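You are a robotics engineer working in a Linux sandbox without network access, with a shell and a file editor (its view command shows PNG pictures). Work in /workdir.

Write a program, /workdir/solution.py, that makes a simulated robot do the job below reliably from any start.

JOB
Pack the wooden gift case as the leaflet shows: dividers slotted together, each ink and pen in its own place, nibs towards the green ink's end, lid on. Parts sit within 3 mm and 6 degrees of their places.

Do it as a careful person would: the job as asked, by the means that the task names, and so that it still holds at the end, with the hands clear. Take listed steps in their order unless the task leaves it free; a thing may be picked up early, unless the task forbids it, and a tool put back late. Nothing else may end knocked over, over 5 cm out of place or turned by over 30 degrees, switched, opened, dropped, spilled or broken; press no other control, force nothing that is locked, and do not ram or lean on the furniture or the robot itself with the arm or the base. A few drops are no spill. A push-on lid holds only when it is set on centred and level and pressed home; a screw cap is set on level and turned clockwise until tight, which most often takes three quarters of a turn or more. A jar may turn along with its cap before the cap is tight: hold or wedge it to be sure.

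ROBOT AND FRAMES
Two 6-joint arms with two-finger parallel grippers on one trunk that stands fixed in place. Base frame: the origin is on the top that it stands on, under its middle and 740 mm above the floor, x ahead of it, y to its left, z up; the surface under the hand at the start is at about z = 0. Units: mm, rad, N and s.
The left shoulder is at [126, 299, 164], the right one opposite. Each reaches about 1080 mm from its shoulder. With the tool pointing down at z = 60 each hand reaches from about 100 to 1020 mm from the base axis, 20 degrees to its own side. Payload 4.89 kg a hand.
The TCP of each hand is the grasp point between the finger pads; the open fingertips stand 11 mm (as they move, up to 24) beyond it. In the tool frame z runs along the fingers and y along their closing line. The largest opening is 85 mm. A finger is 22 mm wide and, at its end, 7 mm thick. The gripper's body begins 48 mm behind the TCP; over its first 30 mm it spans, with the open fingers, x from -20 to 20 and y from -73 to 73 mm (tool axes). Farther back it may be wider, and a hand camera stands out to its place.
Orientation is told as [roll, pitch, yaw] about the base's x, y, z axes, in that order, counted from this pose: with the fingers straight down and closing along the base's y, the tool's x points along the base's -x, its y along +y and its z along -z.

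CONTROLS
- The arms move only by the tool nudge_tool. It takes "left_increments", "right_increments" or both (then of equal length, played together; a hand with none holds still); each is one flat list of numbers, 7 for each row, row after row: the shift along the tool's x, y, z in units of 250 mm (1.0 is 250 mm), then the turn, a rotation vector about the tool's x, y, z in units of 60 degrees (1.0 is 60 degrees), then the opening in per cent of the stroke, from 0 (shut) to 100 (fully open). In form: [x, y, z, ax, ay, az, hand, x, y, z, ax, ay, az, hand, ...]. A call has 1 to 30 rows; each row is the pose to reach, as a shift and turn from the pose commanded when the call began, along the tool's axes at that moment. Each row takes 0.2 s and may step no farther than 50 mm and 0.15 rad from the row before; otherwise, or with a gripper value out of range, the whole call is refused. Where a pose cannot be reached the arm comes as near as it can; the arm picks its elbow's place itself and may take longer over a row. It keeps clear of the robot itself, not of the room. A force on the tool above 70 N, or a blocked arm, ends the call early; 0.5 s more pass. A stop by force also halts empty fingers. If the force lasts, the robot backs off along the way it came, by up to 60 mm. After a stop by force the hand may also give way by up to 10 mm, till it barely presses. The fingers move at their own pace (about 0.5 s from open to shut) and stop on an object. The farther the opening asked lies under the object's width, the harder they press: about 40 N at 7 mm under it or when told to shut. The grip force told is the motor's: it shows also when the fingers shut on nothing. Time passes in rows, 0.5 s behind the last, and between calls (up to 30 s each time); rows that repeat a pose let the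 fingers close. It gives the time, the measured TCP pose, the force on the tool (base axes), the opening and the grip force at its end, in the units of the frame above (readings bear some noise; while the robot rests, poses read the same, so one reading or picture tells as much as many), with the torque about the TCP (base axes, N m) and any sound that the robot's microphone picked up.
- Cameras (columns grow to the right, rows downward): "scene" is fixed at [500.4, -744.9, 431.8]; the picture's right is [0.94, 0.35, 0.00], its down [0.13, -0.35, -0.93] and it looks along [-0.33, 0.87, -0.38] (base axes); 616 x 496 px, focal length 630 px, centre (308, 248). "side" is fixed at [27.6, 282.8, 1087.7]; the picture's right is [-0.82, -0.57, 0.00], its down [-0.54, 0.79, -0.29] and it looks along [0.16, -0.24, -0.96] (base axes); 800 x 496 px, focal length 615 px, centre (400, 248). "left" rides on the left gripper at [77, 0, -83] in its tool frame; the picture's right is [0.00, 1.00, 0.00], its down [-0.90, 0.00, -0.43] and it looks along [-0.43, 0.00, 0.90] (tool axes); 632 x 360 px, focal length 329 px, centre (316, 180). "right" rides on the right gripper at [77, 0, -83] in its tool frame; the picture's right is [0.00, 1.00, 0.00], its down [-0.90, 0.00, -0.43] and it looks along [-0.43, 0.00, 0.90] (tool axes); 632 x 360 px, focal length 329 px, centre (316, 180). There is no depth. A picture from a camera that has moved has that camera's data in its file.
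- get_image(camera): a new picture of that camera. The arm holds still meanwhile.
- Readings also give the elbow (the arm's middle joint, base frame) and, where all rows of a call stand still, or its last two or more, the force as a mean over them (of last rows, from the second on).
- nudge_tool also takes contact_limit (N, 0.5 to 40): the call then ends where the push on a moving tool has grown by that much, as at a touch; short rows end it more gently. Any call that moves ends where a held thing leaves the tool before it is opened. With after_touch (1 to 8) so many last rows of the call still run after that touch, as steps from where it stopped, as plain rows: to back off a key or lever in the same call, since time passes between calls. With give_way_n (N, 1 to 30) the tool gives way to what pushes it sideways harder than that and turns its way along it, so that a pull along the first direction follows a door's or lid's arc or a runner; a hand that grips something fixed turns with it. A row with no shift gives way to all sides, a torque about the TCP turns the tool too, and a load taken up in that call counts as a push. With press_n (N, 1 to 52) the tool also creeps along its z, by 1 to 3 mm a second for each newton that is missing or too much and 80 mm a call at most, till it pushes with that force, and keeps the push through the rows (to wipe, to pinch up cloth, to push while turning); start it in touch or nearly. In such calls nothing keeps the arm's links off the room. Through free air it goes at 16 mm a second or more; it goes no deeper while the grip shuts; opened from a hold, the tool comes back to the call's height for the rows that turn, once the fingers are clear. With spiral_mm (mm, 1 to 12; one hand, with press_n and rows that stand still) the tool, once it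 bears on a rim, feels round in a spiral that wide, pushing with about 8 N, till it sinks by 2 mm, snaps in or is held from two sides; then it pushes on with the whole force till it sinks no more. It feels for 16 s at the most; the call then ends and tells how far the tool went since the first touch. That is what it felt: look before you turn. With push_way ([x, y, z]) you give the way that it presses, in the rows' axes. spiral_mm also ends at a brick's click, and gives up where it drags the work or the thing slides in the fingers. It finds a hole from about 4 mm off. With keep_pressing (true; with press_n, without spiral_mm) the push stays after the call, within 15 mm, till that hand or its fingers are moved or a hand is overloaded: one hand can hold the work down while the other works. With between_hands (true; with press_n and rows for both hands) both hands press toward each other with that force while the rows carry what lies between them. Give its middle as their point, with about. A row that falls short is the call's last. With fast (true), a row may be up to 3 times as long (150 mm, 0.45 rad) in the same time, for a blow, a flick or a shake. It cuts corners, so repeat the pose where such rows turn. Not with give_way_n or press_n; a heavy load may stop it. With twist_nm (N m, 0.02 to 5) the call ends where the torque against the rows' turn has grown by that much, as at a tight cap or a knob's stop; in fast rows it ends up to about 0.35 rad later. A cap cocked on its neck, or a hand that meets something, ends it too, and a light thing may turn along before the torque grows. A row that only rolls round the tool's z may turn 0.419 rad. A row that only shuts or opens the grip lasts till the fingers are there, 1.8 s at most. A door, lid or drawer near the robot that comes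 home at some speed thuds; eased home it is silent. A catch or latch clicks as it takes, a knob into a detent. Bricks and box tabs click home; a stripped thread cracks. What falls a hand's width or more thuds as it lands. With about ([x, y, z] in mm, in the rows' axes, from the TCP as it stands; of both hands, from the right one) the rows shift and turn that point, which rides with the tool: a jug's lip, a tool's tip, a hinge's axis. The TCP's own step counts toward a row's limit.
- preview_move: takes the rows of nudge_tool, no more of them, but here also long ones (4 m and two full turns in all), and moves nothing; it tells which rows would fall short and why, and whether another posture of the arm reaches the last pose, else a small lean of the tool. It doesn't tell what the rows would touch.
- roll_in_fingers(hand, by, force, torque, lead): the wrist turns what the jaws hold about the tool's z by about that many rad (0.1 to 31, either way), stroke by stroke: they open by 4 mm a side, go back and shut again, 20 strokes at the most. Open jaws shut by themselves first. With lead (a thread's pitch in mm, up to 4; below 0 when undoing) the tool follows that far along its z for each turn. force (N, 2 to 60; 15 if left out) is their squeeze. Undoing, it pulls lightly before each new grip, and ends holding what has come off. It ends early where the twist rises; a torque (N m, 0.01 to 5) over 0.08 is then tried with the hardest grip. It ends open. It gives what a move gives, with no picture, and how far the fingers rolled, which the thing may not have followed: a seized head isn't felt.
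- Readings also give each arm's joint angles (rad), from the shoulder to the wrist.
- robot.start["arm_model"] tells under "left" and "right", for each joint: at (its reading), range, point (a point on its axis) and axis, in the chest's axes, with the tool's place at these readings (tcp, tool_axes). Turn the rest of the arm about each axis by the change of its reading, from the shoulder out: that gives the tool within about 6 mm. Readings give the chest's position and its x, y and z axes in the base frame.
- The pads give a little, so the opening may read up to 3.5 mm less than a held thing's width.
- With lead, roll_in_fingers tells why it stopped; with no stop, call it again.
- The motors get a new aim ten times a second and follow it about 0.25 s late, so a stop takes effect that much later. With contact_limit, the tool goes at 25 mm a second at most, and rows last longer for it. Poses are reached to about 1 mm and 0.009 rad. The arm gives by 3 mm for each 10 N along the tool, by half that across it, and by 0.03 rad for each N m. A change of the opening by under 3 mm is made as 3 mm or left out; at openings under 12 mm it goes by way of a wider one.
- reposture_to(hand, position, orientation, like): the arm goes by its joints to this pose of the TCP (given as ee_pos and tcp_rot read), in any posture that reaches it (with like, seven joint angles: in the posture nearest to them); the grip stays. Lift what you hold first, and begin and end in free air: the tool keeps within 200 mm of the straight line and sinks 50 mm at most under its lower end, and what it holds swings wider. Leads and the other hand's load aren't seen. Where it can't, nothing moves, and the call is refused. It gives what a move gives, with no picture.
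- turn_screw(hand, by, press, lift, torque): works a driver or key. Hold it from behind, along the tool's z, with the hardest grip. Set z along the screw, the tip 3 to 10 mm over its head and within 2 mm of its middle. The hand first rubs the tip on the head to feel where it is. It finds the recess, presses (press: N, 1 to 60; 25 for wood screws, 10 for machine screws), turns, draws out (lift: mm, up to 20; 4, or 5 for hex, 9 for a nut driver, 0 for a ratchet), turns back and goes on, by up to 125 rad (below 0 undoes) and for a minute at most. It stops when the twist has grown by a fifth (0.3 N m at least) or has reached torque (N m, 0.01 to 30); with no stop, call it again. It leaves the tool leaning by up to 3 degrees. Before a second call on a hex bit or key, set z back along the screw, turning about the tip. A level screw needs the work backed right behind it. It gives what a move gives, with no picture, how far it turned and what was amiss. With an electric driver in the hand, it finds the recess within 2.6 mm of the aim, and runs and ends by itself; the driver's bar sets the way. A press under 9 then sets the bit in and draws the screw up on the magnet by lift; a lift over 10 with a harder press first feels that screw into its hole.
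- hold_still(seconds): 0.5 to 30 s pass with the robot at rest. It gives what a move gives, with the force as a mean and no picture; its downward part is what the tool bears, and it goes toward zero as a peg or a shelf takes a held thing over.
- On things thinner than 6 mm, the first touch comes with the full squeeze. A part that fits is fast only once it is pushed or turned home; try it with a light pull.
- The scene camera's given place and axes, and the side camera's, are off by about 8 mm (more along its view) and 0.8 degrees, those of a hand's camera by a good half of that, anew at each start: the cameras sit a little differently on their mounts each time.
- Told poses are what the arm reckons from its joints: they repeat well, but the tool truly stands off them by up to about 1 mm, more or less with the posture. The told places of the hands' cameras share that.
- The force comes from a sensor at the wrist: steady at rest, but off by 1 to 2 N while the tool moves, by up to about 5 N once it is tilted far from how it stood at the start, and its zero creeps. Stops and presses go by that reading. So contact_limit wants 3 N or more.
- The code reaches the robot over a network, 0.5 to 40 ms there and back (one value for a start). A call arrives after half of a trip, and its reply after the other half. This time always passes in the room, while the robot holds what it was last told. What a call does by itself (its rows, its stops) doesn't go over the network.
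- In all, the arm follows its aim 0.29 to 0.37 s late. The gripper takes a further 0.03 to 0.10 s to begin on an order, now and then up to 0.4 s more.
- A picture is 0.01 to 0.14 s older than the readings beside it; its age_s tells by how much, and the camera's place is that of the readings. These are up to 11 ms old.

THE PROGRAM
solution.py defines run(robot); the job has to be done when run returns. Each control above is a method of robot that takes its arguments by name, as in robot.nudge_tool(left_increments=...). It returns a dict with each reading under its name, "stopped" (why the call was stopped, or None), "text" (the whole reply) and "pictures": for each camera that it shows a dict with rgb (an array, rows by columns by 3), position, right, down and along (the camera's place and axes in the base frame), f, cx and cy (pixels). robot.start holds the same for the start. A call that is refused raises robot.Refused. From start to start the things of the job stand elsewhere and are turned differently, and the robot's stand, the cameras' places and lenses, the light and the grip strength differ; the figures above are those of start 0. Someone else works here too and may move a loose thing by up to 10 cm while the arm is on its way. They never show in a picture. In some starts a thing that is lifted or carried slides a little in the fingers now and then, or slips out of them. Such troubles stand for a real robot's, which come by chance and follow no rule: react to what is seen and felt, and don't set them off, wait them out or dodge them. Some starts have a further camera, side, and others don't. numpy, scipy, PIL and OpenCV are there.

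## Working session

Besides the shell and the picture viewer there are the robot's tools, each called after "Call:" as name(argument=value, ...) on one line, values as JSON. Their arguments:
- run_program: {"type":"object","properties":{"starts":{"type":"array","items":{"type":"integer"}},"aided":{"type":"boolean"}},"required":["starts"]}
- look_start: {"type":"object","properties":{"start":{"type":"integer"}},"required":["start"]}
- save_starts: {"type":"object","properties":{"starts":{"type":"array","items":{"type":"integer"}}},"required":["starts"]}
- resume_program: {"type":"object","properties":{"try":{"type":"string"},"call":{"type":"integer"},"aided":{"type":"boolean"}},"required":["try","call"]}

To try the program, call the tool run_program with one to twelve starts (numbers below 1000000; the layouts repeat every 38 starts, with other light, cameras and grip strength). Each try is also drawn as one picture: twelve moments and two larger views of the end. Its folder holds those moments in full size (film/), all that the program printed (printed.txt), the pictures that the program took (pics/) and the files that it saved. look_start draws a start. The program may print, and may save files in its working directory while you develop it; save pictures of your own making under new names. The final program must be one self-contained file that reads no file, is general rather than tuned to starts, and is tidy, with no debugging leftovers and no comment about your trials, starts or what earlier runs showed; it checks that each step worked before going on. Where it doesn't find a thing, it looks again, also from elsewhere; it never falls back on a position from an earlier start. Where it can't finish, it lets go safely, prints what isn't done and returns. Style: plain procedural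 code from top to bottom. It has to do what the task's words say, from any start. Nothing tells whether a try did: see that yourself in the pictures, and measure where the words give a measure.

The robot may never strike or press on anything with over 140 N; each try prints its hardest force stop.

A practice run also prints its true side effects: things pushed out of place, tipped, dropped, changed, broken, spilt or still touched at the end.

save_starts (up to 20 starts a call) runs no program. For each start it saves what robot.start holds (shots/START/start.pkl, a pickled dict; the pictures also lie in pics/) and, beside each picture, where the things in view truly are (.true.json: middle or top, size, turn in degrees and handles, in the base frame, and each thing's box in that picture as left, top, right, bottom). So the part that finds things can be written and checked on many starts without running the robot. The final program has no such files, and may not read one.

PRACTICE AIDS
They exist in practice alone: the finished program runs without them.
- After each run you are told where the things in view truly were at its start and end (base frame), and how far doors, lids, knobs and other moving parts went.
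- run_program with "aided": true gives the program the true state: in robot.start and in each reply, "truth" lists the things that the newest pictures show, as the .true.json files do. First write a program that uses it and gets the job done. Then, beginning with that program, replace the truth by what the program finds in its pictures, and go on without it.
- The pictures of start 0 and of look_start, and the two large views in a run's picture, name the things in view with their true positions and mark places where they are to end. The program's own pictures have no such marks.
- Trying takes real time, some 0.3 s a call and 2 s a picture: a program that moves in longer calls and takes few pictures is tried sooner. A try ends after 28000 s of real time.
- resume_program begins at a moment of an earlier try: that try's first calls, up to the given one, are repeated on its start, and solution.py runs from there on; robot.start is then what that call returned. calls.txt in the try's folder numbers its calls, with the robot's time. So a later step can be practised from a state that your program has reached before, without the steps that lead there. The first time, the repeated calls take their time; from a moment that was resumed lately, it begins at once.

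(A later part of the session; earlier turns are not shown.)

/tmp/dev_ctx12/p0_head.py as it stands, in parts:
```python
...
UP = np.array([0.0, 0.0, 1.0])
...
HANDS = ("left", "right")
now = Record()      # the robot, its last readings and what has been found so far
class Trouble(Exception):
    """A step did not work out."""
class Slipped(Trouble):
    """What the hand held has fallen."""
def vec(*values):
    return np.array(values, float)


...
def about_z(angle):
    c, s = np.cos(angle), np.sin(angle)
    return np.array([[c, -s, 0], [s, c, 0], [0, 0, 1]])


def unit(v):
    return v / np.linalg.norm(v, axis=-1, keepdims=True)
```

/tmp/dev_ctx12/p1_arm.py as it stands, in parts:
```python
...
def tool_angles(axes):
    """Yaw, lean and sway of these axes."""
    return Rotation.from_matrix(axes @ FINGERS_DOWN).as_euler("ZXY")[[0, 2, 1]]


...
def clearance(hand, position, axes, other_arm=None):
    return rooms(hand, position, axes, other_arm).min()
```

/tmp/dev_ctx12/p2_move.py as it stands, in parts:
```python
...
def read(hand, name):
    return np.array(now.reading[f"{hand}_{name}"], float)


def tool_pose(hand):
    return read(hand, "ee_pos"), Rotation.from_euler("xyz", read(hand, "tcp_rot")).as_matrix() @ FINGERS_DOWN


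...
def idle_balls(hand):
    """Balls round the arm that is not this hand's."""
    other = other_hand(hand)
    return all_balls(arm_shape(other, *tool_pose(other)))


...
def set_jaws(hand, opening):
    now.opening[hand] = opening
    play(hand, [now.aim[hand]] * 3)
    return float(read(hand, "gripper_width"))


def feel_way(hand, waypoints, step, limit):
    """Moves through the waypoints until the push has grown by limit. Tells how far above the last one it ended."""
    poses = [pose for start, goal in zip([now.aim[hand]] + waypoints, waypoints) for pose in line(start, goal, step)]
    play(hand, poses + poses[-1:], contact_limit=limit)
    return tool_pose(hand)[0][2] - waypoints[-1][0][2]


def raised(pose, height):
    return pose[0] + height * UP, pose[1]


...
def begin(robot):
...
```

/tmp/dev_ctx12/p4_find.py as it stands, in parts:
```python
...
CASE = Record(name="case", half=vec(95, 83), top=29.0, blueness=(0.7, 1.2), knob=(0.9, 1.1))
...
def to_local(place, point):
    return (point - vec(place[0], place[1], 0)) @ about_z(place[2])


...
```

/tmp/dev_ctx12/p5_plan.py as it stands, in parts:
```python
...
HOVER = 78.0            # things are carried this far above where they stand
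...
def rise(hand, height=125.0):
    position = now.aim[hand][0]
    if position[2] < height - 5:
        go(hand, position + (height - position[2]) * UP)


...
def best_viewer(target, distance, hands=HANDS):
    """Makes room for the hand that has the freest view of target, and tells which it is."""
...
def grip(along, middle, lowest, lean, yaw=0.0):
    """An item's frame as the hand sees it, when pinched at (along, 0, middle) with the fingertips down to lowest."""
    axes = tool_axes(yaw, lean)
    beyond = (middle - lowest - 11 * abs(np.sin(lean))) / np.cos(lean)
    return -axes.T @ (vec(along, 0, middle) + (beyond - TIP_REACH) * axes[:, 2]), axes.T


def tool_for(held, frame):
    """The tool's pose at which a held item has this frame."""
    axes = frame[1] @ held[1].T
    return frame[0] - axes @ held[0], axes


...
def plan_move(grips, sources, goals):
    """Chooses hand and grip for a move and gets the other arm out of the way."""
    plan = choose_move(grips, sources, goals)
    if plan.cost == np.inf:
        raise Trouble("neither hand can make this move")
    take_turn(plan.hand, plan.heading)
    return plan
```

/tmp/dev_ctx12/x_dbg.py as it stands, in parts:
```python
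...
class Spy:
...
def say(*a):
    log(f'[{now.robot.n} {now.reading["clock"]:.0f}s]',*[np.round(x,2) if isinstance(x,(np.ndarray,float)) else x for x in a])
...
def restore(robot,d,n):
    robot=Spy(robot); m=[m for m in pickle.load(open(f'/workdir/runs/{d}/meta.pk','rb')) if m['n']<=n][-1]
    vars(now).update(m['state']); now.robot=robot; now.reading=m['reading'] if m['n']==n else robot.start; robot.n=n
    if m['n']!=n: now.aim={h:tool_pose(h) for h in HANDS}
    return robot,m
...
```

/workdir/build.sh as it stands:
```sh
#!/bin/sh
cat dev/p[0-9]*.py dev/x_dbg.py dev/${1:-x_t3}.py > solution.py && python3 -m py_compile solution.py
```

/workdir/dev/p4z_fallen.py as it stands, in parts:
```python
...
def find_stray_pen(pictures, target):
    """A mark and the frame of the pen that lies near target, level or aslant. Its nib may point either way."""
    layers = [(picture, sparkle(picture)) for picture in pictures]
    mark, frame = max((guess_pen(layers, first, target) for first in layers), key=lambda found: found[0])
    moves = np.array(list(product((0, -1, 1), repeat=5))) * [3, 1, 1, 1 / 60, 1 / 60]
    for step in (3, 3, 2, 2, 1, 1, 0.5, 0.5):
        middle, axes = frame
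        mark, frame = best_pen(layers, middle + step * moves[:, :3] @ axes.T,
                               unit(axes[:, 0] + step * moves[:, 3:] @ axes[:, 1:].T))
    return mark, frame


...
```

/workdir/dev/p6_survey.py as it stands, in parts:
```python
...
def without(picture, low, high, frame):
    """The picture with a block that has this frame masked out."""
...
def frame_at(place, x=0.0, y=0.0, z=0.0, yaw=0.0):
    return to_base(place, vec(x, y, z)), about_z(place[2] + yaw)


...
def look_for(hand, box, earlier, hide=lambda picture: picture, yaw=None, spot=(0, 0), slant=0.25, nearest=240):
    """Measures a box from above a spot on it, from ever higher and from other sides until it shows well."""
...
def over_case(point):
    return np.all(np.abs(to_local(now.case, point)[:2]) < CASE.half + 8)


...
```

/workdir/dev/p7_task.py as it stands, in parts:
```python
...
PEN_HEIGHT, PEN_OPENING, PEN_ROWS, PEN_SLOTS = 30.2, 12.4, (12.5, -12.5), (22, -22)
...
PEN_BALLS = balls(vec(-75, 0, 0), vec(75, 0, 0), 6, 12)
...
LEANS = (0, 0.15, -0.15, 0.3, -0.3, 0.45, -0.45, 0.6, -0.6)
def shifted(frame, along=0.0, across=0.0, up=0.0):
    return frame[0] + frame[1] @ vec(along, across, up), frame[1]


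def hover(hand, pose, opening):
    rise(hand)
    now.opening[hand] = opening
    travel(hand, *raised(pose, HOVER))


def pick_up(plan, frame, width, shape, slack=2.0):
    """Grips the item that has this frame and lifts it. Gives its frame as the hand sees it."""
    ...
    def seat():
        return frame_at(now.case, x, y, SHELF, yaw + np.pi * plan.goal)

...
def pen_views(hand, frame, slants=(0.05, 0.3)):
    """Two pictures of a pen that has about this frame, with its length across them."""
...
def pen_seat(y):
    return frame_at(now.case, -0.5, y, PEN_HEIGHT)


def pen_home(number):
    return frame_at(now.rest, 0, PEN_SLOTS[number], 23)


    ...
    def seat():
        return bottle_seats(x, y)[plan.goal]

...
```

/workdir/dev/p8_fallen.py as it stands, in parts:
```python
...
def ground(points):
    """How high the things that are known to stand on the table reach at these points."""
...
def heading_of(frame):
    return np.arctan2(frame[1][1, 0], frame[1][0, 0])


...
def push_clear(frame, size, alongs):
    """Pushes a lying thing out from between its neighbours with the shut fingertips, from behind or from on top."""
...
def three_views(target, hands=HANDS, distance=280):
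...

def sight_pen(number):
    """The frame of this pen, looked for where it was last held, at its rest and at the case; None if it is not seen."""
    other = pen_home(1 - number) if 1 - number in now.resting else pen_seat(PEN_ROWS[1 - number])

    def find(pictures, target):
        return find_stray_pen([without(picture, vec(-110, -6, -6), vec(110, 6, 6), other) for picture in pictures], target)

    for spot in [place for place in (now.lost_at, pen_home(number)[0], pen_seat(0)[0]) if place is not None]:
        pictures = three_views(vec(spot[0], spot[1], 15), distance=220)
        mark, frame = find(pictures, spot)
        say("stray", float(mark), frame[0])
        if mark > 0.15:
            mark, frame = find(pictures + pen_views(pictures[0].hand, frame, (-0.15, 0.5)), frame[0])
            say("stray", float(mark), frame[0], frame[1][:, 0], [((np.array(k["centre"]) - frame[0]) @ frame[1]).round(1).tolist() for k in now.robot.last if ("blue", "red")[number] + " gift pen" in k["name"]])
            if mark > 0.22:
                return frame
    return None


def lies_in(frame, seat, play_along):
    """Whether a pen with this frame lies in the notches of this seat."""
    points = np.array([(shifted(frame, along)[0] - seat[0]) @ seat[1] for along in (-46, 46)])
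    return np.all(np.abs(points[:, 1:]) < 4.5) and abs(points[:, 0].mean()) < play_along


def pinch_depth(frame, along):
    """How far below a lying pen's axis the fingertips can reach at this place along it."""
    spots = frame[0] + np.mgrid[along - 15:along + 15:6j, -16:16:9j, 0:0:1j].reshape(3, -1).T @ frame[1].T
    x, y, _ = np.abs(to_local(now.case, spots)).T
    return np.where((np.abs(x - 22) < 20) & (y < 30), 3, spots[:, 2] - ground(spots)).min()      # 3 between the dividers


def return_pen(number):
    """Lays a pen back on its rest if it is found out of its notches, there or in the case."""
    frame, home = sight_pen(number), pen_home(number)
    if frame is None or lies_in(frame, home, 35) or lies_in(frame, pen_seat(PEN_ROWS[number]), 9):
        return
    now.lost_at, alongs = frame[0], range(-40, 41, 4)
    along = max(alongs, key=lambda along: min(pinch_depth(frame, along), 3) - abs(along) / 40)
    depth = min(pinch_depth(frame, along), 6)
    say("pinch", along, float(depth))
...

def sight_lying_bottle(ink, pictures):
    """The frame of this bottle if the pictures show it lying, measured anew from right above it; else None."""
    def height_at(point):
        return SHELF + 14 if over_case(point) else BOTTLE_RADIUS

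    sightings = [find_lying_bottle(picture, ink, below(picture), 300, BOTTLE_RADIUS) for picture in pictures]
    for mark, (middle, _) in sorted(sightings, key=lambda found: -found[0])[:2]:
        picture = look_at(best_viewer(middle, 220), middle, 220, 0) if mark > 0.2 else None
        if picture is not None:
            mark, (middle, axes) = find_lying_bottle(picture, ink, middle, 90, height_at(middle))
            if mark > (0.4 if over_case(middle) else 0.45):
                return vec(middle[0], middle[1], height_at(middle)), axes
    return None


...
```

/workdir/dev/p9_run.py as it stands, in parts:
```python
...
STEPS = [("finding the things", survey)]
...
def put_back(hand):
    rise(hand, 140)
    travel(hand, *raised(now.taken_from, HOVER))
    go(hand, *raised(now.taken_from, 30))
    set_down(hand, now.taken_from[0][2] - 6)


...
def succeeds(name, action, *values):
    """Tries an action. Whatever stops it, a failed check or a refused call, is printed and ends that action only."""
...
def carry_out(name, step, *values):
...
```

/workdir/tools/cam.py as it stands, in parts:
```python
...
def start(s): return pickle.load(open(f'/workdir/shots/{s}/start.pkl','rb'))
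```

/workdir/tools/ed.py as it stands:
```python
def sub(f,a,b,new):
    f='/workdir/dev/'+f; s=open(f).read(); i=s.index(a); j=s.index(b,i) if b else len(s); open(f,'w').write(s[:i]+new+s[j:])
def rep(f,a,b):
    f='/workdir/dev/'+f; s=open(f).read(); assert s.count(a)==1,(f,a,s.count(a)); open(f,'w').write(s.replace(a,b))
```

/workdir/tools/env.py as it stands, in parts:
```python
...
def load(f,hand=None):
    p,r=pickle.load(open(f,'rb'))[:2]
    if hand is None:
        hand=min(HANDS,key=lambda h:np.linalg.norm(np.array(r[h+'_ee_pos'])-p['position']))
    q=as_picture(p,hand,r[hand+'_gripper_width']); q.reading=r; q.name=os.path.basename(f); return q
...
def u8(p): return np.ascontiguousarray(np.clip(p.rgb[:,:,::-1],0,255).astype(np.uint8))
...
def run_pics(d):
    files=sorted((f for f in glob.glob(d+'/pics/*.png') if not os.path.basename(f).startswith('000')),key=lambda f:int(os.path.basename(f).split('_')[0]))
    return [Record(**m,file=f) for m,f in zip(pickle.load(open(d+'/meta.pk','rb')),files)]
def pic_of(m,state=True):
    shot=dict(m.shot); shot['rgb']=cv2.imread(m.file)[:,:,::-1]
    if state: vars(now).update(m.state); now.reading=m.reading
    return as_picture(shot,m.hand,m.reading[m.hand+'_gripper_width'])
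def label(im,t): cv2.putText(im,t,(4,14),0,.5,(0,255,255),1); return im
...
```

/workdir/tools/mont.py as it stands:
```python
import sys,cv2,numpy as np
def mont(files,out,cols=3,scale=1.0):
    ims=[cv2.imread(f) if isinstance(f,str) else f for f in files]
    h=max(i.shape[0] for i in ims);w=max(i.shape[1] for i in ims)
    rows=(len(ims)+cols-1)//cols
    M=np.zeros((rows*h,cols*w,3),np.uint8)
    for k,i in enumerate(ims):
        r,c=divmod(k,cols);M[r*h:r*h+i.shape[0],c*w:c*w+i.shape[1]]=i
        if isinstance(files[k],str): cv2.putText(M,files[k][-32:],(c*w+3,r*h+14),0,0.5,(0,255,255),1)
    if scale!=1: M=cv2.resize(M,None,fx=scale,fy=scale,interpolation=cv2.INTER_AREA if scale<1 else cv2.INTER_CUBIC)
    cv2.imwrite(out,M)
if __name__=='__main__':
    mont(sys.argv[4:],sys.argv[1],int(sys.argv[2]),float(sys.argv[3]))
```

View /workdir/view/a.png

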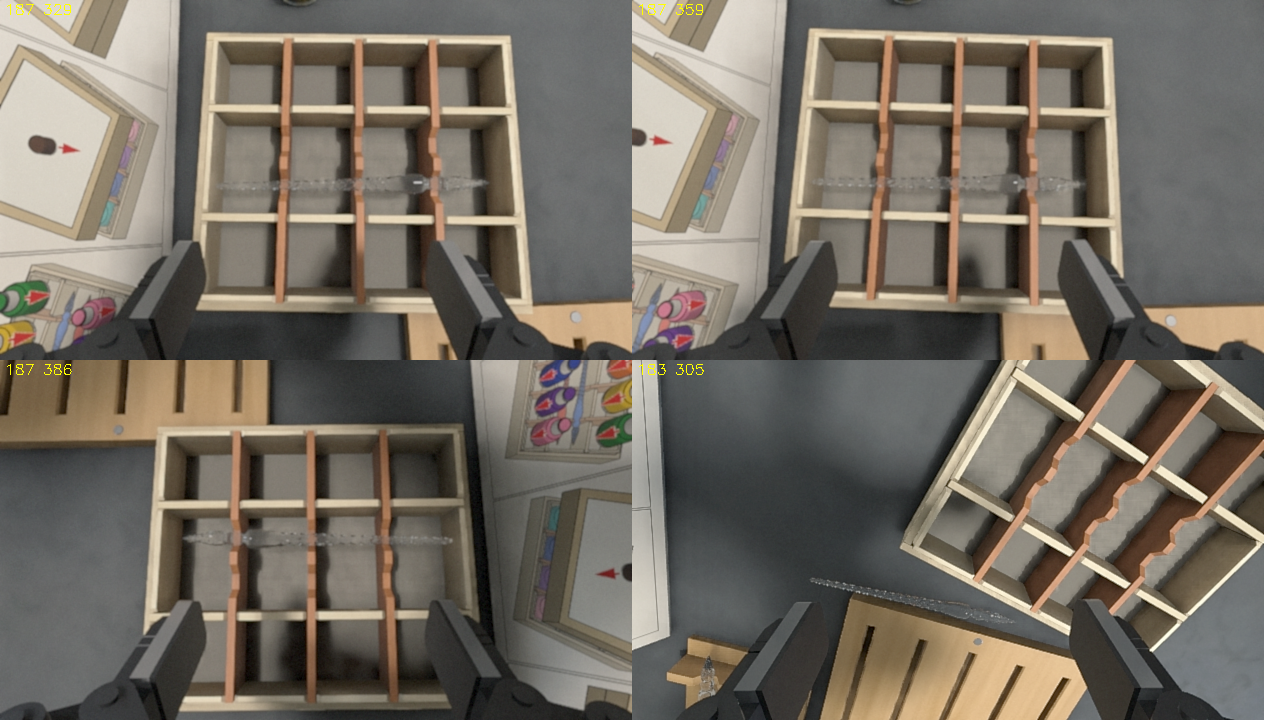

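```bash
cd /workdir && python3 - <<'EOF'
import sys; sys.path.insert(0,'tools')
from ed import *
sub('p8_fallen.py','def sight_pen(number):','def sight_lying_bottle','''def sight_pen(number):
    """The frame of this pen, looked for where it was last held, at its rest and at the case; None if it is not seen."""
    def find(pictures, target):
        other = pen_home(1 - number) if 1 - number in now.resting else pen_seat(PEN_ROWS[1 - number])
        return find_stray_pen([without(picture, -vec(110, 6, 6), vec(110, 6, 6), other) for picture in pictures], target)

    for spot in [place for place in (now.lost_at, pen_home(number)[0], pen_seat(0)[0]) if place is not None]:
        pictures = three_views(vec(spot[0], spot[1], 15), distance=220)
        mark, frame = find(pictures, spot)
        say("stray", float(mark), frame[0])
        if mark > 0.15:
            hand = best_viewer(frame[0], 170)
            now.opening[hand] = 85
            if over_case(frame[0]):
                now.case, _ = look_for(hand, CASE, now.case)
            mark, frame = find(pictures + pen_views(hand, frame, (-0.15, 0.5)), frame[0])
            say("stray", float(mark), frame[0], frame[1][:, 0], [((np.array(k["centre"]) - frame[0]) @ frame[1]).round(1).tolist() for k in now.robot.last if ("blue", "red")[number] + " gift pen" in k["name"]])
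            if mark > 0.22:
                return frame if frame[0][2] > 6.5 else frame_at(vec(*frame[0][:2], heading_of(frame)), z=3.8)
    return None


def lies_in(frame, seat, play_along):
    """Whether a pen with this frame lies in the notches of this seat."""
    points = np.array([(shifted(frame, along)[0] - seat[0]) @ seat[1] for along in (-46, 46)])
    return np.all(np.abs(points[:, 1:]) < 4.5) and abs(points[:, 0].mean()) < play_along


def pinch_depth(frame, along):
    """How far below a lying pen's axis the fingertips can reach at this place along it."""
    spots = frame[0] + np.mgrid[along - 14:along + 14:15j, -16:16:17j, 0:0:1j].reshape(3, -1).T @ frame[1].T
    x, y, _ = np.abs(to_local(now.case, spots)).T
    between_dividers = (np.abs(x - 22) < 17.5) & (y < 31)
    return np.where(between_dividers, 3, spots[:, 2] - ground(spots)).min()


def return_pen(number):
    """Lays a pen back on its rest if it is found out of its notches, there or in the case."""
    frame, home = sight_pen(number), pen_home(number)
    if frame is None or lies_in(frame, home, 35) or lies_in(frame, pen_seat(PEN_ROWS[number]), 9):
        return
    now.lost_at, alongs = frame[0], range(-70, 71, 2)
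    along = max(alongs, key=lambda along: min(pinch_depth(frame, along), 3) - abs(along) / 40)
    depth = min(pinch_depth(frame, along), 6)
    say("pinch", along, float(depth))
    if depth < 0.5:
        push_clear(frame, vec(79, 0, 7), alongs[::8])
        raise Trouble("it had to be pushed clear of its neighbours")
    grips = [(15 * abs(lean), grip(along, 0, -depth, lean, yaw)) for lean in LEANS[:5] for yaw in (0, np.pi)]
    shift = -0.4 * along if abs(along) < 48 else 70 * np.sign(along) - along        # the fingers miss the rest's saddles
    goals = [shifted((home[0], home[1] @ about_z(turn)), shift) for turn in (0, np.pi)]
    plan = plan_move(grips, [frame], goals)
    hover(plan.hand, tool_for(plan.held, frame), 16)
    held = pick_up(plan, frame, 7 if abs(along) < 48 else 6, PEN_BALLS, slack=max(depth - 1.5, 2))
    say("width", read(plan.hand, "gripper_width"))
    now.taken_from = tool_for(held, goals[plan.goal])
    put_back(plan.hand)
    now.lost_at = None


''')
rep('p4z_fallen.py','''                               unit(axes[:, 0] + step * moves[:, 3:] @ axes[:, 1:].T))
    return mark, frame''','''                               unit(axes[:, 0] + step * moves[:, 3:] @ axes[:, 1:].T))
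    return mark, (frame[0] + 1.2 * UP, frame[1])        # most glints lie a little below its axis''')
EOF
cat > dev/x_o.py <<'EOF'
rng=None; ARM=[]; _bring=bring_over
def spot(kind):
    r=rng.uniform
    if kind=='gap':
        y=(to_local(now.rest,frame_at(now.rack)[0])[1]-100+49.6)/2
        return frame_at(now.rest,r(-50,30),y,22)
    if kind=='rack':
        s=np.sign(to_local(now.rack,frame_at(now.case)[0])[0])
        return frame_at(now.rack,s*(110+r(5,8)),r(-50,50),24,np.pi/2)
    if kind=='case':
        a=rng.choice([-1,1]); return frame_at(now.case,r(-45,45),a*(83+r(6,9)),44)
    if kind=='row': return frame_at(now.case,r(-4,4),-12.5,46)
    if kind=='wall': return frame_at(now.case,rng.choice([-1,1])*r(12,25),PEN_ROWS[1 if 1 not in now.resting else 0]+r(-3,3),48)
def bring_over(hand,held,seat,low,high,height=HOVER):
    if ARM and low[0]==-84:
        kind=ARM.pop(0); f=spot(kind)
        poses=[tool_for(held,(f[0],f[1]@about_z(t))) for t in (0,np.pi)]
        pose=max(poses,key=lambda p:min(clearance(hand,*raised(p,u),idle_balls(hand)) for u in (0,60)))
        if succeeds('lay',travel,hand,*raised(pose,60)):
            feel_way(hand,[pose],8,5); now.load[hand]=None; set_jaws(hand,20); now.lost_at=now.aim[hand][0]; say('DROP',kind,now.lost_at); rise(hand)
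            raise Slipped('DROPPED on purpose')
    return _bring(hand,held,seat,low,high,height)
def run(robot):
    global rng
    robot=Spy(robot); begin(robot); rng=np.random.default_rng(1+int(abs(robot.start["left_ee_pos"][0]*10)))
    for st in STEPS[:6]:
        if not carry_out(*st): return
    for st,kinds in zip(STEPS[6:8],(['row',rng.choice(['wall','gap'])],['wall',rng.choice(['rack','case','gap'])])):
        ARM[:]=kinds; say('=====',st[0])
        ok=carry_out(*st); say('RESULT',st[0],ok)
        if not ok: break
    for hand in HANDS: succeeds('park',park,hand)
EOF
./build.sh x_o
```

```text
(no output)
```

Call:
run_program(starts=[166,171,173,178,179,183,185,187], aided=true)

```text
start 166: the program ran to its end; ended at 1012 s after 652 calls; force stops 0; side effects: none; picture: runs/073_start166/film.png
truly, at the start (base frame, mm): wooden gift case middle [351.0, 171.0, 18.0], turned -69.0 degrees; long divider middle [365.0, 400.0, 19.0], turned -90.0 degrees; long divider middle [405.0, 400.0, 19.0], turned -90.0 degrees; notched divider middle [245.0, 400.0, 19.0], turned -90.0 degrees; notched divider middle [285.0, 400.0, 19.0], turned -90.0 degrees; notched divider middle [325.0, 400.0, 19.0], turned -90.0 degrees; small red ink bottle middle [305.0, -122.0, 26.0], turned -47.0 degrees; small orange ink bottle middle [385.0, -33.0, 26.0], turned 4.0 degrees; small yellow ink bottle middle [179.0, -9.0, 26.0], turned -77.0 degrees; small green ink bottle middle [256.0, -42.0, 26.0], turned -93.0 degrees; small teal ink bottle middle [298.0, -264.0, 26.0], turned 128.0 degrees; small blue ink bottle middle [80.0, -145.0, 26.0], turned 119.0 degrees; small purple ink bottle middle [281.0, -338.0, 26.0], turned 61.0 degrees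; small pink ink bottle middle [194.0, 218.0, 26.0], turned -37.0 degrees; blue gift pen middle [468.0, 440.0, 23.0], turned -90.0 degrees; red gift pen middle [512.0, 440.0, 23.0], turned -90.0 degrees
truly, at the end (base frame, mm): wooden gift case middle [351.0, 172.0, 18.0], turned -70.0 degrees; long divider middle [381.0, 183.0, 20.0], turned 110.0 degrees; long divider middle [321.0, 161.0, 20.0], turned 110.0 degrees; notched divider middle [366.0, 130.0, 20.0], turned -160.0 degrees; notched divider middle [335.0, 213.0, 20.0], turned 20.0 degrees; notched divider middle [351.0, 171.0, 20.0], turned -160.0 degrees; small red ink bottle middle [305.0, -122.0, 26.0], turned -47.0 degrees; small orange ink bottle middle [385.0, -33.0, 26.0], turned 4.0 degrees; small yellow ink bottle middle [179.0, -9.0, 26.0], turned -77.0 degrees; small green ink bottle middle [256.0, -42.0, 26.0], turned -93.0 degrees; small teal ink bottle middle [298.0, -264.0, 26.0], turned 128.0 degrees; small blue ink bottle middle [80.0, -145.0, 26.0], turned 119.0 degrees; small purple ink bottle middle [281.0, -338.0, 26.0], turned 61.0 degrees; small pink ink bottle middle [196.0, 214.0, 26.0], turned -37.0 degrees; blue gift pen middle [339.0, 167.0, 30.0], turned 108.0 degrees; red gift pen middle [233.0, 209.0, 4.0], turned 111.0 degrees
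blue pen: DROPPED on purpose
blue pen: DROPPED on purpose
red pen: DROPPED on purpose
red pen: DROPPED on purpose
red pen: it had to be pushed clear of its neighbours
red pen: the fingers met something on their way down
red pen: the fingers met something on their way down
red pen: the fingers met something on their way down
red pen: the fingers met something on their way down
red pen: the fingers met something on their way down
red pen: the fingers did not get hold of it
red pen: the fingers did not get hold of it

start 171: the program ran to its end; ended at 1092 s after 719 calls; force stops 0; side effects: none; picture: runs/073_start171/film.png
truly, at the start (base frame, mm): wooden gift case middle [373.0, 97.0, 18.0], turned -1.0 degrees; long divider middle [365.0, 350.0, 19.0], turned -90.0 degrees; long divider middle [405.0, 350.0, 19.0], turned -90.0 degrees; notched divider middle [245.0, 350.0, 19.0], turned -90.0 degrees; notched divider middle [285.0, 350.0, 19.0], turned -90.0 degrees; notched divider middle [325.0, 350.0, 19.0], turned -90.0 degrees; small red ink bottle middle [178.0, 148.0, 26.0], turned 71.0 degrees; small orange ink bottle middle [80.0, -230.0, 26.0], turned 129.0 degrees; small yellow ink bottle middle [107.0, 48.0, 26.0], turned 166.0 degrees; small green ink bottle middle [369.0, -98.0, 26.0], turned 101.0 degrees; small teal ink bottle middle [295.0, -159.0, 26.0], turned -163.0 degrees; small blue ink bottle middle [228.0, -346.0, 26.0], turned -116.0 degrees; small purple ink bottle middle [442.0, -84.0, 26.0], turned -50.0 degrees; small pink ink bottle middle [251.0, -28.0, 26.0], turned 162.0 degrees; blue gift pen middle [468.0, 390.0, 23.0], turned -90.0 degrees; red gift pen middle [512.0, 390.0, 23.0], turned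 -90.0 degrees
truly, at the end (base frame, mm): wooden gift case middle [367.0, 107.0, 18.0], turned -2.0 degrees; long divider middle [366.0, 75.0, 20.0], turned 179.0 degrees; long divider middle [368.0, 139.0, 20.0], turned 178.0 degrees; notched divider middle [323.0, 108.0, 20.0], turned -92.0 degrees; notched divider middle [411.0, 107.0, 20.0], turned 88.0 degrees; notched divider middle [367.0, 107.0, 20.0], turned 88.0 degrees; small red ink bottle middle [178.0, 148.0, 26.0], turned 71.0 degrees; small orange ink bottle middle [80.0, -230.0, 26.0], turned 129.0 degrees; small yellow ink bottle middle [107.0, 48.0, 26.0], turned 166.0 degrees; small green ink bottle middle [369.0, -98.0, 26.0], turned 101.0 degrees; small teal ink bottle middle [295.0, -159.0, 26.0], turned -163.0 degrees; small blue ink bottle middle [228.0, -346.0, 26.0], turned -116.0 degrees; small purple ink bottle middle [442.0, -84.0, 26.0], turned -50.0 degrees; small pink ink bottle middle [251.0, -28.0, 26.0], turned 162.0 degrees; blue gift pen middle [366.0, 119.0, 30.0], turned 89.0 degrees; red gift pen middle [431.0, 353.0, 4.0], turned -1.0 degrees
blue pen: DROPPED on purpose
blue pen: it lies where the fingers have no room
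blue pen: the fingers did not get hold of it
blue pen: DROPPED on purpose
red pen: DROPPED on purpose
red pen: DROPPED on purpose
red pen: it had to be pushed clear of its neighbours
red pen: the fingers did not get hold of it
red pen: it had to be pushed clear of its neighbours
red pen: it had to be pushed clear of its neighbours
red pen: it had to be pushed clear of its neighbours
red pen: it had to be pushed clear of its neighbours
red pen: it had to be pushed clear of its neighbours
red pen: it had to be pushed clear of its neighbours

start 173: the program ran to its end; ended at 798 s after 533 calls; force stops 0; side effects: none; picture: runs/073_start173/film.png
truly, at the start (base frame, mm): wooden gift case middle [283.0, 152.0, 18.0], turned 85.0 degrees; long divider middle [365.0, 400.0, 19.0], turned -90.0 degrees; long divider middle [405.0, 400.0, 19.0], turned -90.0 degrees; notched divider middle [245.0, 400.0, 19.0], turned -90.0 degrees; notched divider middle [285.0, 400.0, 19.0], turned -90.0 degrees; notched divider middle [325.0, 400.0, 19.0], turned -90.0 degrees; small red ink bottle middle [392.0, -311.0, 26.0], turned -3.0 degrees; small orange ink bottle middle [98.0, -90.0, 26.0], turned -151.0 degrees; small yellow ink bottle middle [462.0, 146.0, 26.0], turned -155.0 degrees; small green ink bottle middle [183.0, 9.0, 26.0], turned -173.0 degrees; small teal ink bottle middle [441.0, 54.0, 26.0], turned 56.0 degrees; small blue ink bottle middle [215.0, -178.0, 26.0], turned 22.0 degrees; small purple ink bottle middle [246.0, -284.0, 26.0], turned 45.0 degrees; small pink ink bottle middle [210.0, -103.0, 26.0], turned -65.0 degrees; blue gift pen middle [468.0, 440.0, 23.0], turned -90.0 degrees; red gift pen middle [512.0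, 412.0, 24.0], turned -95.0 degrees
truly, at the end (base frame, mm): wooden gift case middle [280.0, 162.0, 18.0], turned 85.0 degrees; long divider middle [312.0, 159.0, 20.0], turned 85.0 degrees; long divider middle [248.0, 165.0, 20.0], turned 85.0 degrees; notched divider middle [276.0, 118.0, 20.0], turned 175.0 degrees; notched divider middle [285.0, 206.0, 20.0], turned 175.0 degrees; notched divider middle [281.0, 162.0, 20.0], turned 175.0 degrees; small red ink bottle middle [392.0, -311.0, 26.0], turned -3.0 degrees; small orange ink bottle middle [98.0, -90.0, 26.0], turned -151.0 degrees; small yellow ink bottle middle [462.0, 146.0, 26.0], turned -155.0 degrees; small green ink bottle middle [183.0, 9.0, 26.0], turned -173.0 degrees; small teal ink bottle middle [441.0, 54.0, 26.0], turned 56.0 degrees; small blue ink bottle middle [215.0, -178.0, 26.0], turned 22.0 degrees; small purple ink bottle middle [246.0, -284.0, 26.0], turned 45.0 degrees; small pink ink bottle middle [210.0, -103.0, 26.0], turned -65.0 degrees; blue gift pen middle [295.0, 159.0, 30.0], turned 86.0 degrees; red gift pen middle [512.0, 412.0, 24.0], turned -95.0 degrees
blue pen: DROPPED on purpose
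blue pen: the fingers met something on their way down
blue pen: the fingers met something on their way down
blue pen: the fingers met something on their way down
blue pen: the fingers met something on their way down
blue pen: the fingers met something on their way down
blue pen: the fingers met something on their way down
blue pen: the fingers met something on their way down
blue pen: the fingers met something on their way down
blue pen: the fingers met something on their way down

start 178: the program ran to its end; ended at 950 s after 641 calls; force stops 0; side effects: none; picture: runs/073_start178/film.png
truly, at the start (base frame, mm): wooden gift case middle [231.0, 125.0, 18.0], turned -172.0 degrees; long divider middle [365.0, 350.0, 19.0], turned -90.0 degrees; long divider middle [405.0, 350.0, 19.0], turned -90.0 degrees; notched divider middle [245.0, 350.0, 19.0], turned -90.0 degrees; notched divider middle [285.0, 350.0, 19.0], turned -90.0 degrees; notched divider middle [325.0, 350.0, 19.0], turned -90.0 degrees; small red ink bottle middle [267.0, -90.0, 26.0], turned 33.0 degrees; small orange ink bottle middle [391.0, 4.0, 26.0], turned -78.0 degrees; small yellow ink bottle middle [419.0, 139.0, 26.0], turned 137.0 degrees; small green ink bottle middle [300.0, -229.0, 26.0], turned -82.0 degrees; small teal ink bottle middle [92.0, -248.0, 26.0], turned -7.0 degrees; small blue ink bottle middle [156.0, -174.0, 26.0], turned 99.0 degrees; small purple ink bottle middle [198.0, -258.0, 26.0], turned 143.0 degrees; small pink ink bottle middle [192.0, -99.0, 26.0], turned -170.0 degrees; blue gift pen middle [468.0, 403.0, 23.0], turned -21.0 degrees; red gift pen middle [512.0, 390.0, 23.0], turned -90.0 degrees
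truly, at the end (base frame, mm): wooden gift case middle [230.0, 124.0, 18.0], turned -171.0 degrees; long divider middle [235.0, 92.0, 20.0], turned -171.0 degrees; long divider middle [225.0, 155.0, 20.0], turned -171.0 degrees; notched divider middle [187.0, 117.0, 20.0], turned -81.0 degrees; notched divider middle [274.0, 130.0, 20.0], turned 99.0 degrees; notched divider middle [231.0, 124.0, 20.0], turned 99.0 degrees; small red ink bottle middle [267.0, -90.0, 26.0], turned 33.0 degrees; small orange ink bottle middle [391.0, 4.0, 26.0], turned -78.0 degrees; small yellow ink bottle middle [419.0, 139.0, 26.0], turned 137.0 degrees; small green ink bottle middle [300.0, -229.0, 26.0], turned -82.0 degrees; small teal ink bottle middle [92.0, -248.0, 26.0], turned -7.0 degrees; small blue ink bottle middle [156.0, -174.0, 26.0], turned 99.0 degrees; small purple ink bottle middle [198.0, -258.0, 26.0], turned 143.0 degrees; small pink ink bottle middle [192.0, -99.0, 26.0], turned -170.0 degrees; blue gift pen middle [231.0, 109.0, 30.0], turned 99.0 degrees; red gift pen middle [512.0, 390.0, 23.0], turned -90.0 degrees
notched divider 1: it slipped out of the fingers
notched divider 1: it had to be pushed clear of its neighbours
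notched divider 1: it had to be pushed clear of its neighbours
blue pen: the fingers met something on their way down
blue pen: the fingers met something on their way down
blue pen: the fingers met something on their way down
blue pen: the fingers met something on their way down
blue pen: the fingers met something on their way down
blue pen: the fingers met something on their way down
blue pen: the fingers met something on their way down
blue pen: the fingers met something on their way down
blue pen: the fingers met something on their way down
blue pen: DROPPED on purpose

start 179: the program ran to its end; ended at 763 s after 511 calls; force stops 0; side effects: none; picture: runs/073_start179/film.png
truly, at the start (base frame, mm): wooden gift case middle [322.0, -84.0, 18.0], turned -170.0 degrees; long divider middle [365.0, 200.0, 19.0], turned -90.0 degrees; long divider middle [405.0, 200.0, 19.0], turned -90.0 degrees; notched divider middle [245.0, 200.0, 19.0], turned -90.0 degrees; notched divider middle [285.0, 200.0, 19.0], turned -90.0 degrees; notched divider middle [325.0, 200.0, 19.0], turned -90.0 degrees; small red ink bottle middle [216.0, -413.0, 26.0], turned 97.0 degrees; small orange ink bottle middle [427.0, -219.0, 26.0], turned -81.0 degrees; small yellow ink bottle middle [470.0, -47.0, 26.0], turned -114.0 degrees; small green ink bottle middle [426.0, -297.0, 26.0], turned -158.0 degrees; small teal ink bottle middle [307.0, -257.0, 26.0], turned 84.0 degrees; small blue ink bottle middle [181.0, -531.0, 26.0], turned 163.0 degrees; small purple ink bottle middle [158.0, -106.0, 26.0], turned 51.0 degrees; small pink ink bottle middle [313.0, -322.0, 26.0], turned 37.0 degrees; blue gift pen middle [468.0, 240.0, 23.0], turned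 -90.0 degrees; red gift pen middle [512.0, 240.0, 23.0], turned -90.0 degrees
truly, at the end (base frame, mm): wooden gift case middle [314.0, -79.0, 18.0], turned -170.0 degrees; long divider middle [319.0, -110.0, 20.0], turned 10.0 degrees; long divider middle [308.0, -47.0, 20.0], turned 10.0 degrees; notched divider middle [271.0, -86.0, 20.0], turned -80.0 degrees; notched divider middle [357.0, -71.0, 20.0], turned -80.0 degrees; notched divider middle [314.0, -79.0, 20.0], turned -80.0 degrees; small red ink bottle middle [216.0, -413.0, 26.0], turned 97.0 degrees; small orange ink bottle middle [427.0, -219.0, 26.0], turned -81.0 degrees; small yellow ink bottle middle [470.0, -47.0, 26.0], turned -114.0 degrees; small green ink bottle middle [426.0, -297.0, 26.0], turned -158.0 degrees; small teal ink bottle middle [307.0, -257.0, 26.0], turned 84.0 degrees; small blue ink bottle middle [181.0, -531.0, 26.0], turned 163.0 degrees; small purple ink bottle middle [158.0, -106.0, 26.0], turned 51.0 degrees; small pink ink bottle middle [313.0, -322.0, 26.0], turned 37.0 degrees; blue gift pen middle [433.0, 226.0, 4.0], turned 0.0 degrees; red gift pen middle [512.0, 240.0, 23.0], turned -90.0 degrees
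blue pen: DROPPED on purpose
blue pen: DROPPED on purpose
blue pen: it had to be pushed clear of its neighbours
blue pen: it had to be pushed clear of its neighbours
blue pen: it had to be pushed clear of its neighbours
blue pen: it had to be pushed clear of its neighbours
blue pen: it had to be pushed clear of its neighbours
blue pen: it had to be pushed clear of its neighbours
blue pen: it had to be pushed clear of its neighbours
blue pen: it had to be pushed clear of its neighbours

start 183: the program ran to its end; ended at 1281 s after 774 calls; force stops 1, the hardest at 70 N; side effects: none; picture: runs/073_start183/film.png
truly, at the start (base frame, mm): wooden gift case middle [305.0, 12.0, 18.0], turned -12.0 degrees; long divider middle [365.0, 250.0, 19.0], turned -90.0 degrees; long divider middle [405.0, 250.0, 19.0], turned -90.0 degrees; notched divider middle [245.0, 250.0, 19.0], turned -90.0 degrees; notched divider middle [285.0, 250.0, 19.0], turned -90.0 degrees; notched divider middle [325.0, 250.0, 19.0], turned -90.0 degrees; small red ink bottle middle [360.0, -128.0, 26.0], turned 78.0 degrees; small orange ink bottle middle [260.0, -210.0, 26.0], turned -33.0 degrees; small yellow ink bottle middle [432.0, -446.0, 26.0], turned 133.0 degrees; small green ink bottle middle [297.0, -303.0, 26.0], turned -77.0 degrees; small teal ink bottle middle [429.0, -147.0, 26.0], turned 142.0 degrees; small blue ink bottle middle [287.0, -136.0, 26.0], turned -166.0 degrees; small purple ink bottle middle [209.0, -364.0, 26.0], turned 48.0 degrees; small pink ink bottle middle [160.0, -243.0, 26.0], turned 36.0 degrees; blue gift pen middle [468.0, 290.0, 23.0], turned -90.0 degrees; red gift pen middle [512.0, 290.0, 23.0], turned -90.0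 degrees
truly, at the end (base frame, mm): wooden gift case middle [300.0, 19.0, 18.0], turned -11.0 degrees; long divider middle [307.0, 50.0, 20.0], turned -11.0 degrees; long divider middle [294.0, -13.0, 20.0], turned -11.0 degrees; notched divider middle [344.0, 10.0, 20.0], turned -101.0 degrees; notched divider middle [257.0, 27.0, 20.0], turned -101.0 degrees; notched divider middle [300.0, 18.0, 20.0], turned -101.0 degrees; small red ink bottle middle [360.0, -128.0, 26.0], turned 78.0 degrees; small orange ink bottle middle [260.0, -210.0, 26.0], turned -33.0 degrees; small yellow ink bottle middle [432.0, -446.0, 26.0], turned 133.0 degrees; small green ink bottle middle [297.0, -303.0, 26.0], turned -77.0 degrees; small teal ink bottle middle [429.0, -147.0, 26.0], turned 142.0 degrees; small blue ink bottle middle [287.0, -136.0, 26.0], turned -166.0 degrees; small purple ink bottle middle [209.0, -364.0, 26.0], turned 48.0 degrees; small pink ink bottle middle [160.0, -243.0, 26.0], turned 36.0 degrees; blue gift pen middle [298.0, 6.0, 30.0], turned -101.0 degrees; red gift pen middle [303.0, 30.0, 30.0], turned 77.0 degrees
blue pen: DROPPED on purpose
blue pen: DROPPED on purpose
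blue pen: it lies where the fingers have no room
blue pen: it slipped out of the fingers
blue pen: the fingers did not get hold of it
red pen: DROPPED on purpose
red pen: DROPPED on purpose
red pen: it had to be pushed clear of its neighbours
red pen: it had to be pushed clear of its neighbours
red pen: it had to be pushed clear of its neighbours
red pen: it slipped out of the fingers

start 185: the program ran to its end; ended at 1048 s after 650 calls; force stops 2, the hardest at 85 N; side effects: none; picture: runs/073_start185/film.png
truly, at the start (base frame, mm): wooden gift case middle [197.0, 107.0, 18.0], turned -3.0 degrees; long divider middle [315.0, 350.0, 19.0], turned -90.0 degrees; long divider middle [355.0, 350.0, 19.0], turned -90.0 degrees; notched divider middle [195.0, 350.0, 19.0], turned -90.0 degrees; notched divider middle [235.0, 350.0, 19.0], turned -90.0 degrees; notched divider middle [275.0, 350.0, 19.0], turned -90.0 degrees; small red ink bottle middle [113.0, -201.0, 26.0], turned -84.0 degrees; small orange ink bottle middle [190.0, -131.0, 26.0], turned 78.0 degrees; small yellow ink bottle middle [263.0, -69.0, 26.0], turned 144.0 degrees; small green ink bottle middle [251.0, -262.0, 26.0], turned -60.0 degrees; small teal ink bottle middle [193.0, -384.0, 26.0], turned -35.0 degrees; small blue ink bottle middle [405.0, 0.0, 26.0], turned 120.0 degrees; small purple ink bottle middle [329.0, -25.0, 26.0], turned 180.0 degrees; small pink ink bottle middle [401.0, -77.0, 26.0], turned -130.0 degrees; blue gift pen middle [418.0, 390.0, 23.0], turned -90.0 degrees; red gift pen middle [461.0, 408.0, 23.0], turned -98.0 degrees
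truly, at the end (base frame, mm): wooden gift case middle [195.0, 110.0, 18.0], turned -2.0 degrees; long divider middle [197.0, 142.0, 20.0], turned 178.0 degrees; long divider middle [194.0, 78.0, 20.0], turned 178.0 degrees; notched divider middle [239.0, 108.0, 20.0], turned -92.0 degrees; notched divider middle [152.0, 112.0, 20.0], turned -92.0 degrees; notched divider middle [195.0, 110.0, 20.0], turned -92.0 degrees; small red ink bottle middle [113.0, -201.0, 26.0], turned -84.0 degrees; small orange ink bottle middle [190.0, -131.0, 26.0], turned 78.0 degrees; small yellow ink bottle middle [263.0, -69.0, 26.0], turned 144.0 degrees; small green ink bottle middle [251.0, -262.0, 26.0], turned -60.0 degrees; small teal ink bottle middle [193.0, -384.0, 26.0], turned -35.0 degrees; small blue ink bottle middle [405.0, 0.0, 26.0], turned 120.0 degrees; small purple ink bottle middle [329.0, -25.0, 26.0], turned 180.0 degrees; small pink ink bottle middle [401.0, -77.0, 26.0], turned -130.0 degrees; blue gift pen middle [197.0, 98.0, 30.0], turned -172.0 degrees; red gift pen middle [244.0, 225.0, 4.0], turned 90.0 degrees
blue pen: DROPPED on purpose
blue pen: DROPPED on purpose
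red pen: DROPPED on purpose
red pen: it lies where the fingers have no room
red pen: it lies where the fingers have no room
red pen: it lies where the fingers have no room
red pen: it lies where the fingers have no room
red pen: DROPPED on purpose
red pen: the fingers met something on their way down
red pen: the fingers met something on their way down
red pen: the fingers met something on their way down
red pen: the fingers met something on their way down

start 187: the program ran to its end; ended at 1222 s after 742 calls; force stops 0; side effects: none; picture: runs/073_start187/film.png
truly, at the start (base frame, mm): wooden gift case middle [452.0, 99.0, 18.0], turned 176.0 degrees; long divider middle [365.0, 300.0, 19.0], turned -90.0 degrees; long divider middle [405.0, 300.0, 19.0], turned -90.0 degrees; notched divider middle [245.0, 300.0, 19.0], turned -90.0 degrees; notched divider middle [285.0, 300.0, 19.0], turned -90.0 degrees; notched divider middle [325.0, 300.0, 19.0], turned -90.0 degrees; small red ink bottle middle [183.0, 106.0, 26.0], turned -25.0 degrees; small orange ink bottle middle [282.0, -163.0, 26.0], turned 134.0 degrees; small yellow ink bottle middle [482.0, -41.0, 26.0], turned 124.0 degrees; small green ink bottle middle [190.0, 7.0, 26.0], turned -36.0 degrees; small teal ink bottle middle [166.0, -129.0, 26.0], turned -151.0 degrees; small blue ink bottle middle [344.0, -427.0, 26.0], turned -98.0 degrees; small purple ink bottle middle [89.0, -170.0, 26.0], turned 118.0 degrees; small pink ink bottle middle [385.0, -101.0, 26.0], turned -134.0 degrees; blue gift pen middle [468.0, 340.0, 23.0], turned -90.0 degrees; red gift pen middle [512.0, 340.0, 23.0], turned -90.0 degrees
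truly, at the end (base frame, mm): wooden gift case middle [452.0, 98.0, 18.0], turned 177.0 degrees; long divider middle [453.0, 130.0, 20.0], turned 177.0 degrees; long divider middle [450.0, 66.0, 20.0], turned 177.0 degrees; notched divider middle [496.0, 96.0, 20.0], turned 87.0 degrees; notched divider middle [407.0, 101.0, 20.0], turned -93.0 degrees; notched divider middle [452.0, 98.0, 20.0], turned 87.0 degrees; small red ink bottle middle [183.0, 106.0, 26.0], turned -25.0 degrees; small orange ink bottle middle [282.0, -163.0, 26.0], turned 134.0 degrees; small yellow ink bottle middle [482.0, -41.0, 26.0], turned 124.0 degrees; small green ink bottle middle [190.0, 7.0, 26.0], turned -36.0 degrees; small teal ink bottle middle [166.0, -129.0, 26.0], turned -151.0 degrees; small blue ink bottle middle [344.0, -427.0, 26.0], turned -98.0 degrees; small purple ink bottle middle [89.0, -170.0, 26.0], turned 118.0 degrees; small pink ink bottle middle [385.0, -101.0, 26.0], turned -134.0 degrees; blue gift pen middle [452.0, 85.0, 30.0], turned 179.0 degrees; red gift pen middle [453.0, 110.0, 30.0], turned 177.0 degrees
blue pen: DROPPED on purpose
blue pen: the fingers met something on their way down
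blue pen: DROPPED on purpose
blue pen: it had to be pushed clear of its neighbours
blue pen: it had to be pushed clear of its neighbours
blue pen: it had to be pushed clear of its neighbours
blue pen: it had to be pushed clear of its neighbours
blue pen: it had to be pushed clear of its neighbours
red pen: DROPPED on purpose
red pen: DROPPED on purpose
```

```bash
cd /workdir && sed -n '/=====/,$p' runs/073_start178/log.txt | cut -c1-170 | head -24; cat > /tmp/p5.py <<'EOF'
exec(open('/workdir/tools/env.py').read())
M=[m for m in run_pics('/workdir/runs/073_start178') if m.tag=='set_pen']
ims=[]
for m in M[:2]+M[3:4]+M[7:8]:
    p=pic_of(m); b=[k for k in m.truth if 'blue gift' in k['name']][0]
    print(m.n,now.rest,to_local(now.rest,np.array(b['centre'])).round(1),b)
    im=u8(p); im=(255*(im/255.)**0.7).astype(np.uint8); ims.append(label(im,str(m.n)))
cv2.imwrite('/workdir/view/a.png',np.vstack([np.hstack(ims[:2]),np.hstack(ims[2:])]))
EOF
python3 /tmp/p5.py; grep -n "nudge" runs/073_start178/calls.txt | sed -n '1,2p' | cut -c1-300; ls runs/073_start178
```

```text
[318 496s] ===== blue pen
[326 505s] pen 0.117733896 0.1769318 [468.23 402.31   4.76]
[331 517s] TROUBLE blue pen the fingers met something on their way down
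[331 517s] STEP blue pen
[345 532s] stray 0.53 [467.85 403.23  20.72]
[352 539s] stray 0.51 [467.86 402.87  21.24] [-0.05  1.    0.01] [[0.1, -0.1, 1.8]]
[359 549s] pen 0.11779762 0.17620999 [468.11 402.41   4.76]
[364 562s] TROUBLE blue pen the fingers met something on their way down
[364 562s] STEP blue pen
[378 576s] stray 0.53 [467.54 403.55  21.73]
[385 584s] stray 0.53 [467.56 403.17  22.2 ] [-0.05  1.    0.  ] [[-0.2, -0.4, 0.8]]
[392 594s] pen 0.1155429 0.17495659 [468.11 402.33   4.76]
[397 606s] TROUBLE blue pen the fingers met something on their way down
[397 606s] STEP blue pen
[411 621s] stray 0.53 [467.71 400.51  22.37]
[418 628s] stray 0.52 [467.63 400.9   22.7 ] [-0.05  1.   -0.  ] [[2.1, -0.5, 0.3]]
[425 637s] pen 0.11557926 0.17283855 [468.46 402.47   4.76]
[430 649s] TROUBLE blue pen the fingers met something on their way down
[430 649s] STEP blue pen
[444 664s] stray 0.53 [467.54 404.16  23.28]
[451 672s] stray 0.52 [467.33 403.75  22.23] [-0.04  1.   -0.01] [[-0.8, -0.6, 0.8]]
[458 682s] pen 0.11634133 0.17337348 [468.32 402.32   4.76]
[463 694s] TROUBLE blue pen the fingers met something on their way down
[463 694s] STEP blue pen
322 [490.46405898 390.30366454   1.5709142 ] [12.7 22.5 23. ] {'name': 'blue gift pen', 'centre': [468.0, 403.0, 23.0], 'size': [10.0, 10.0, 158.0], 'yaw': -21.0, 'tilt': 89, 'foot_top_z': [16.0, 29.0]}
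326 [490.46405898 390.30366454   1.5709142 ] [12.7 22.5 23. ] {'name': 'blue gift pen', 'centre': [468.0, 403.0, 23.0], 'size': [10.0, 10.0, 158.0], 'yaw': -21.0, 'tilt': 89, 'foot_top_z': [16.0, 29.0]}
338 [490.33037441 390.38151457   1.56974847] [12.6 22.3 23. ] {'name': 'blue gift pen', 'centre': [468.0, 403.0, 23.0], 'size': [10.0, 10.0, 158.0], 'yaw': -21.0, 'tilt': 89, 'foot_top_z': [16.0, 29.0]}
352 [490.33037441 390.38151457   1.56974847] [12.6 22.3 23. ] {'name': 'blue gift pen', 'centre': [468.0, 403.0, 23.0], 'size': [10.0, 10.0, 158.0], 'yaw': -21.0, 'tilt': 89, 'foot_top_z': [16.0, 29.0]}
1:1 1.7 s nudge_tool
3:3 5.0 s nudge_tool
calls.txt
film
film.png
log.txt
meta.pk
pics
printed.txt
solution.py
```

View /workdir/view/a.png

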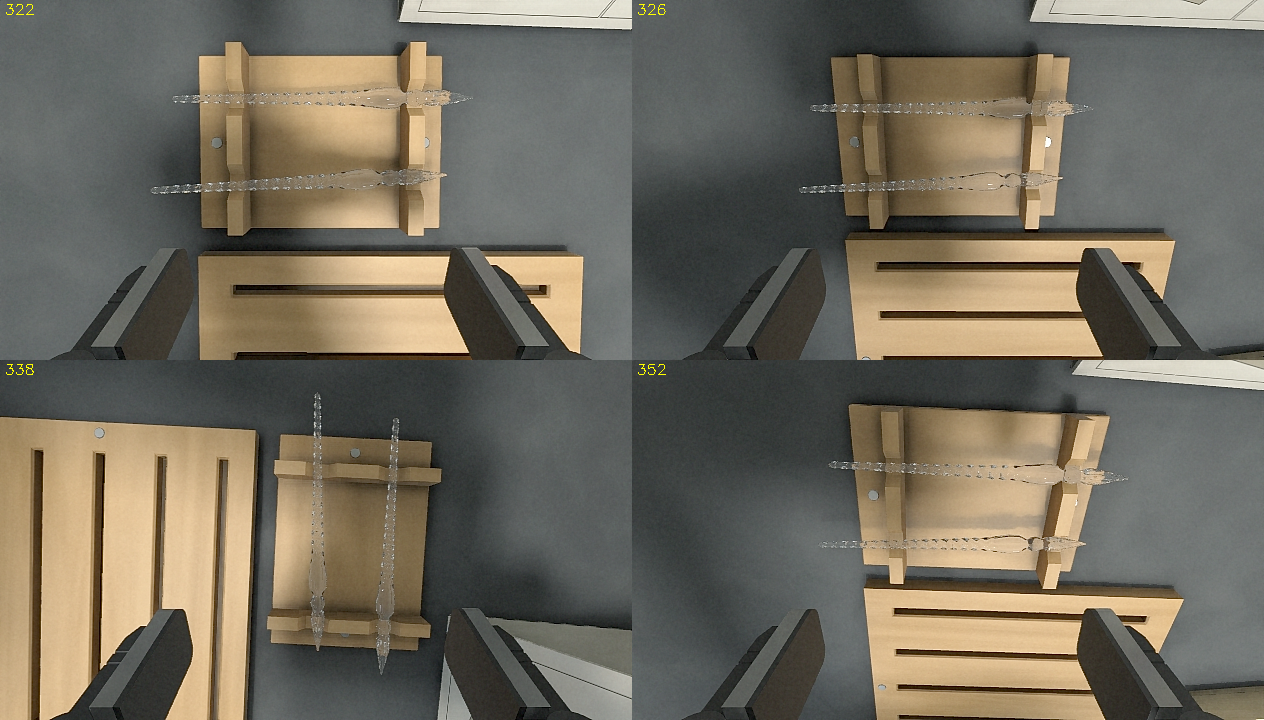

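```bash
cd /workdir && cat > dev/x_p.py <<'EOF'
def run(robot):
    robot,m=restore(robot,'073_start178',326)
    source=frame_at(vec(468.23,402.31,4.76),z=23)
    succeeds('pen',carry_pen,source,12.5)
    for hand in HANDS:
        p,a=tool_pose(hand)
        if p[2]<100:
            tips=np.array([p+a@vec(x,y,23) for x in (-11,11) for y in (-19,19)])
            print(hand,'lean',tool_angles(a).round(2),'tip corners in the rest frame',to_local(now.rest,tips).round(1).tolist(),'force',read(hand,'force'))
EOF
./build.sh x_p
```

```text
(no output)
```

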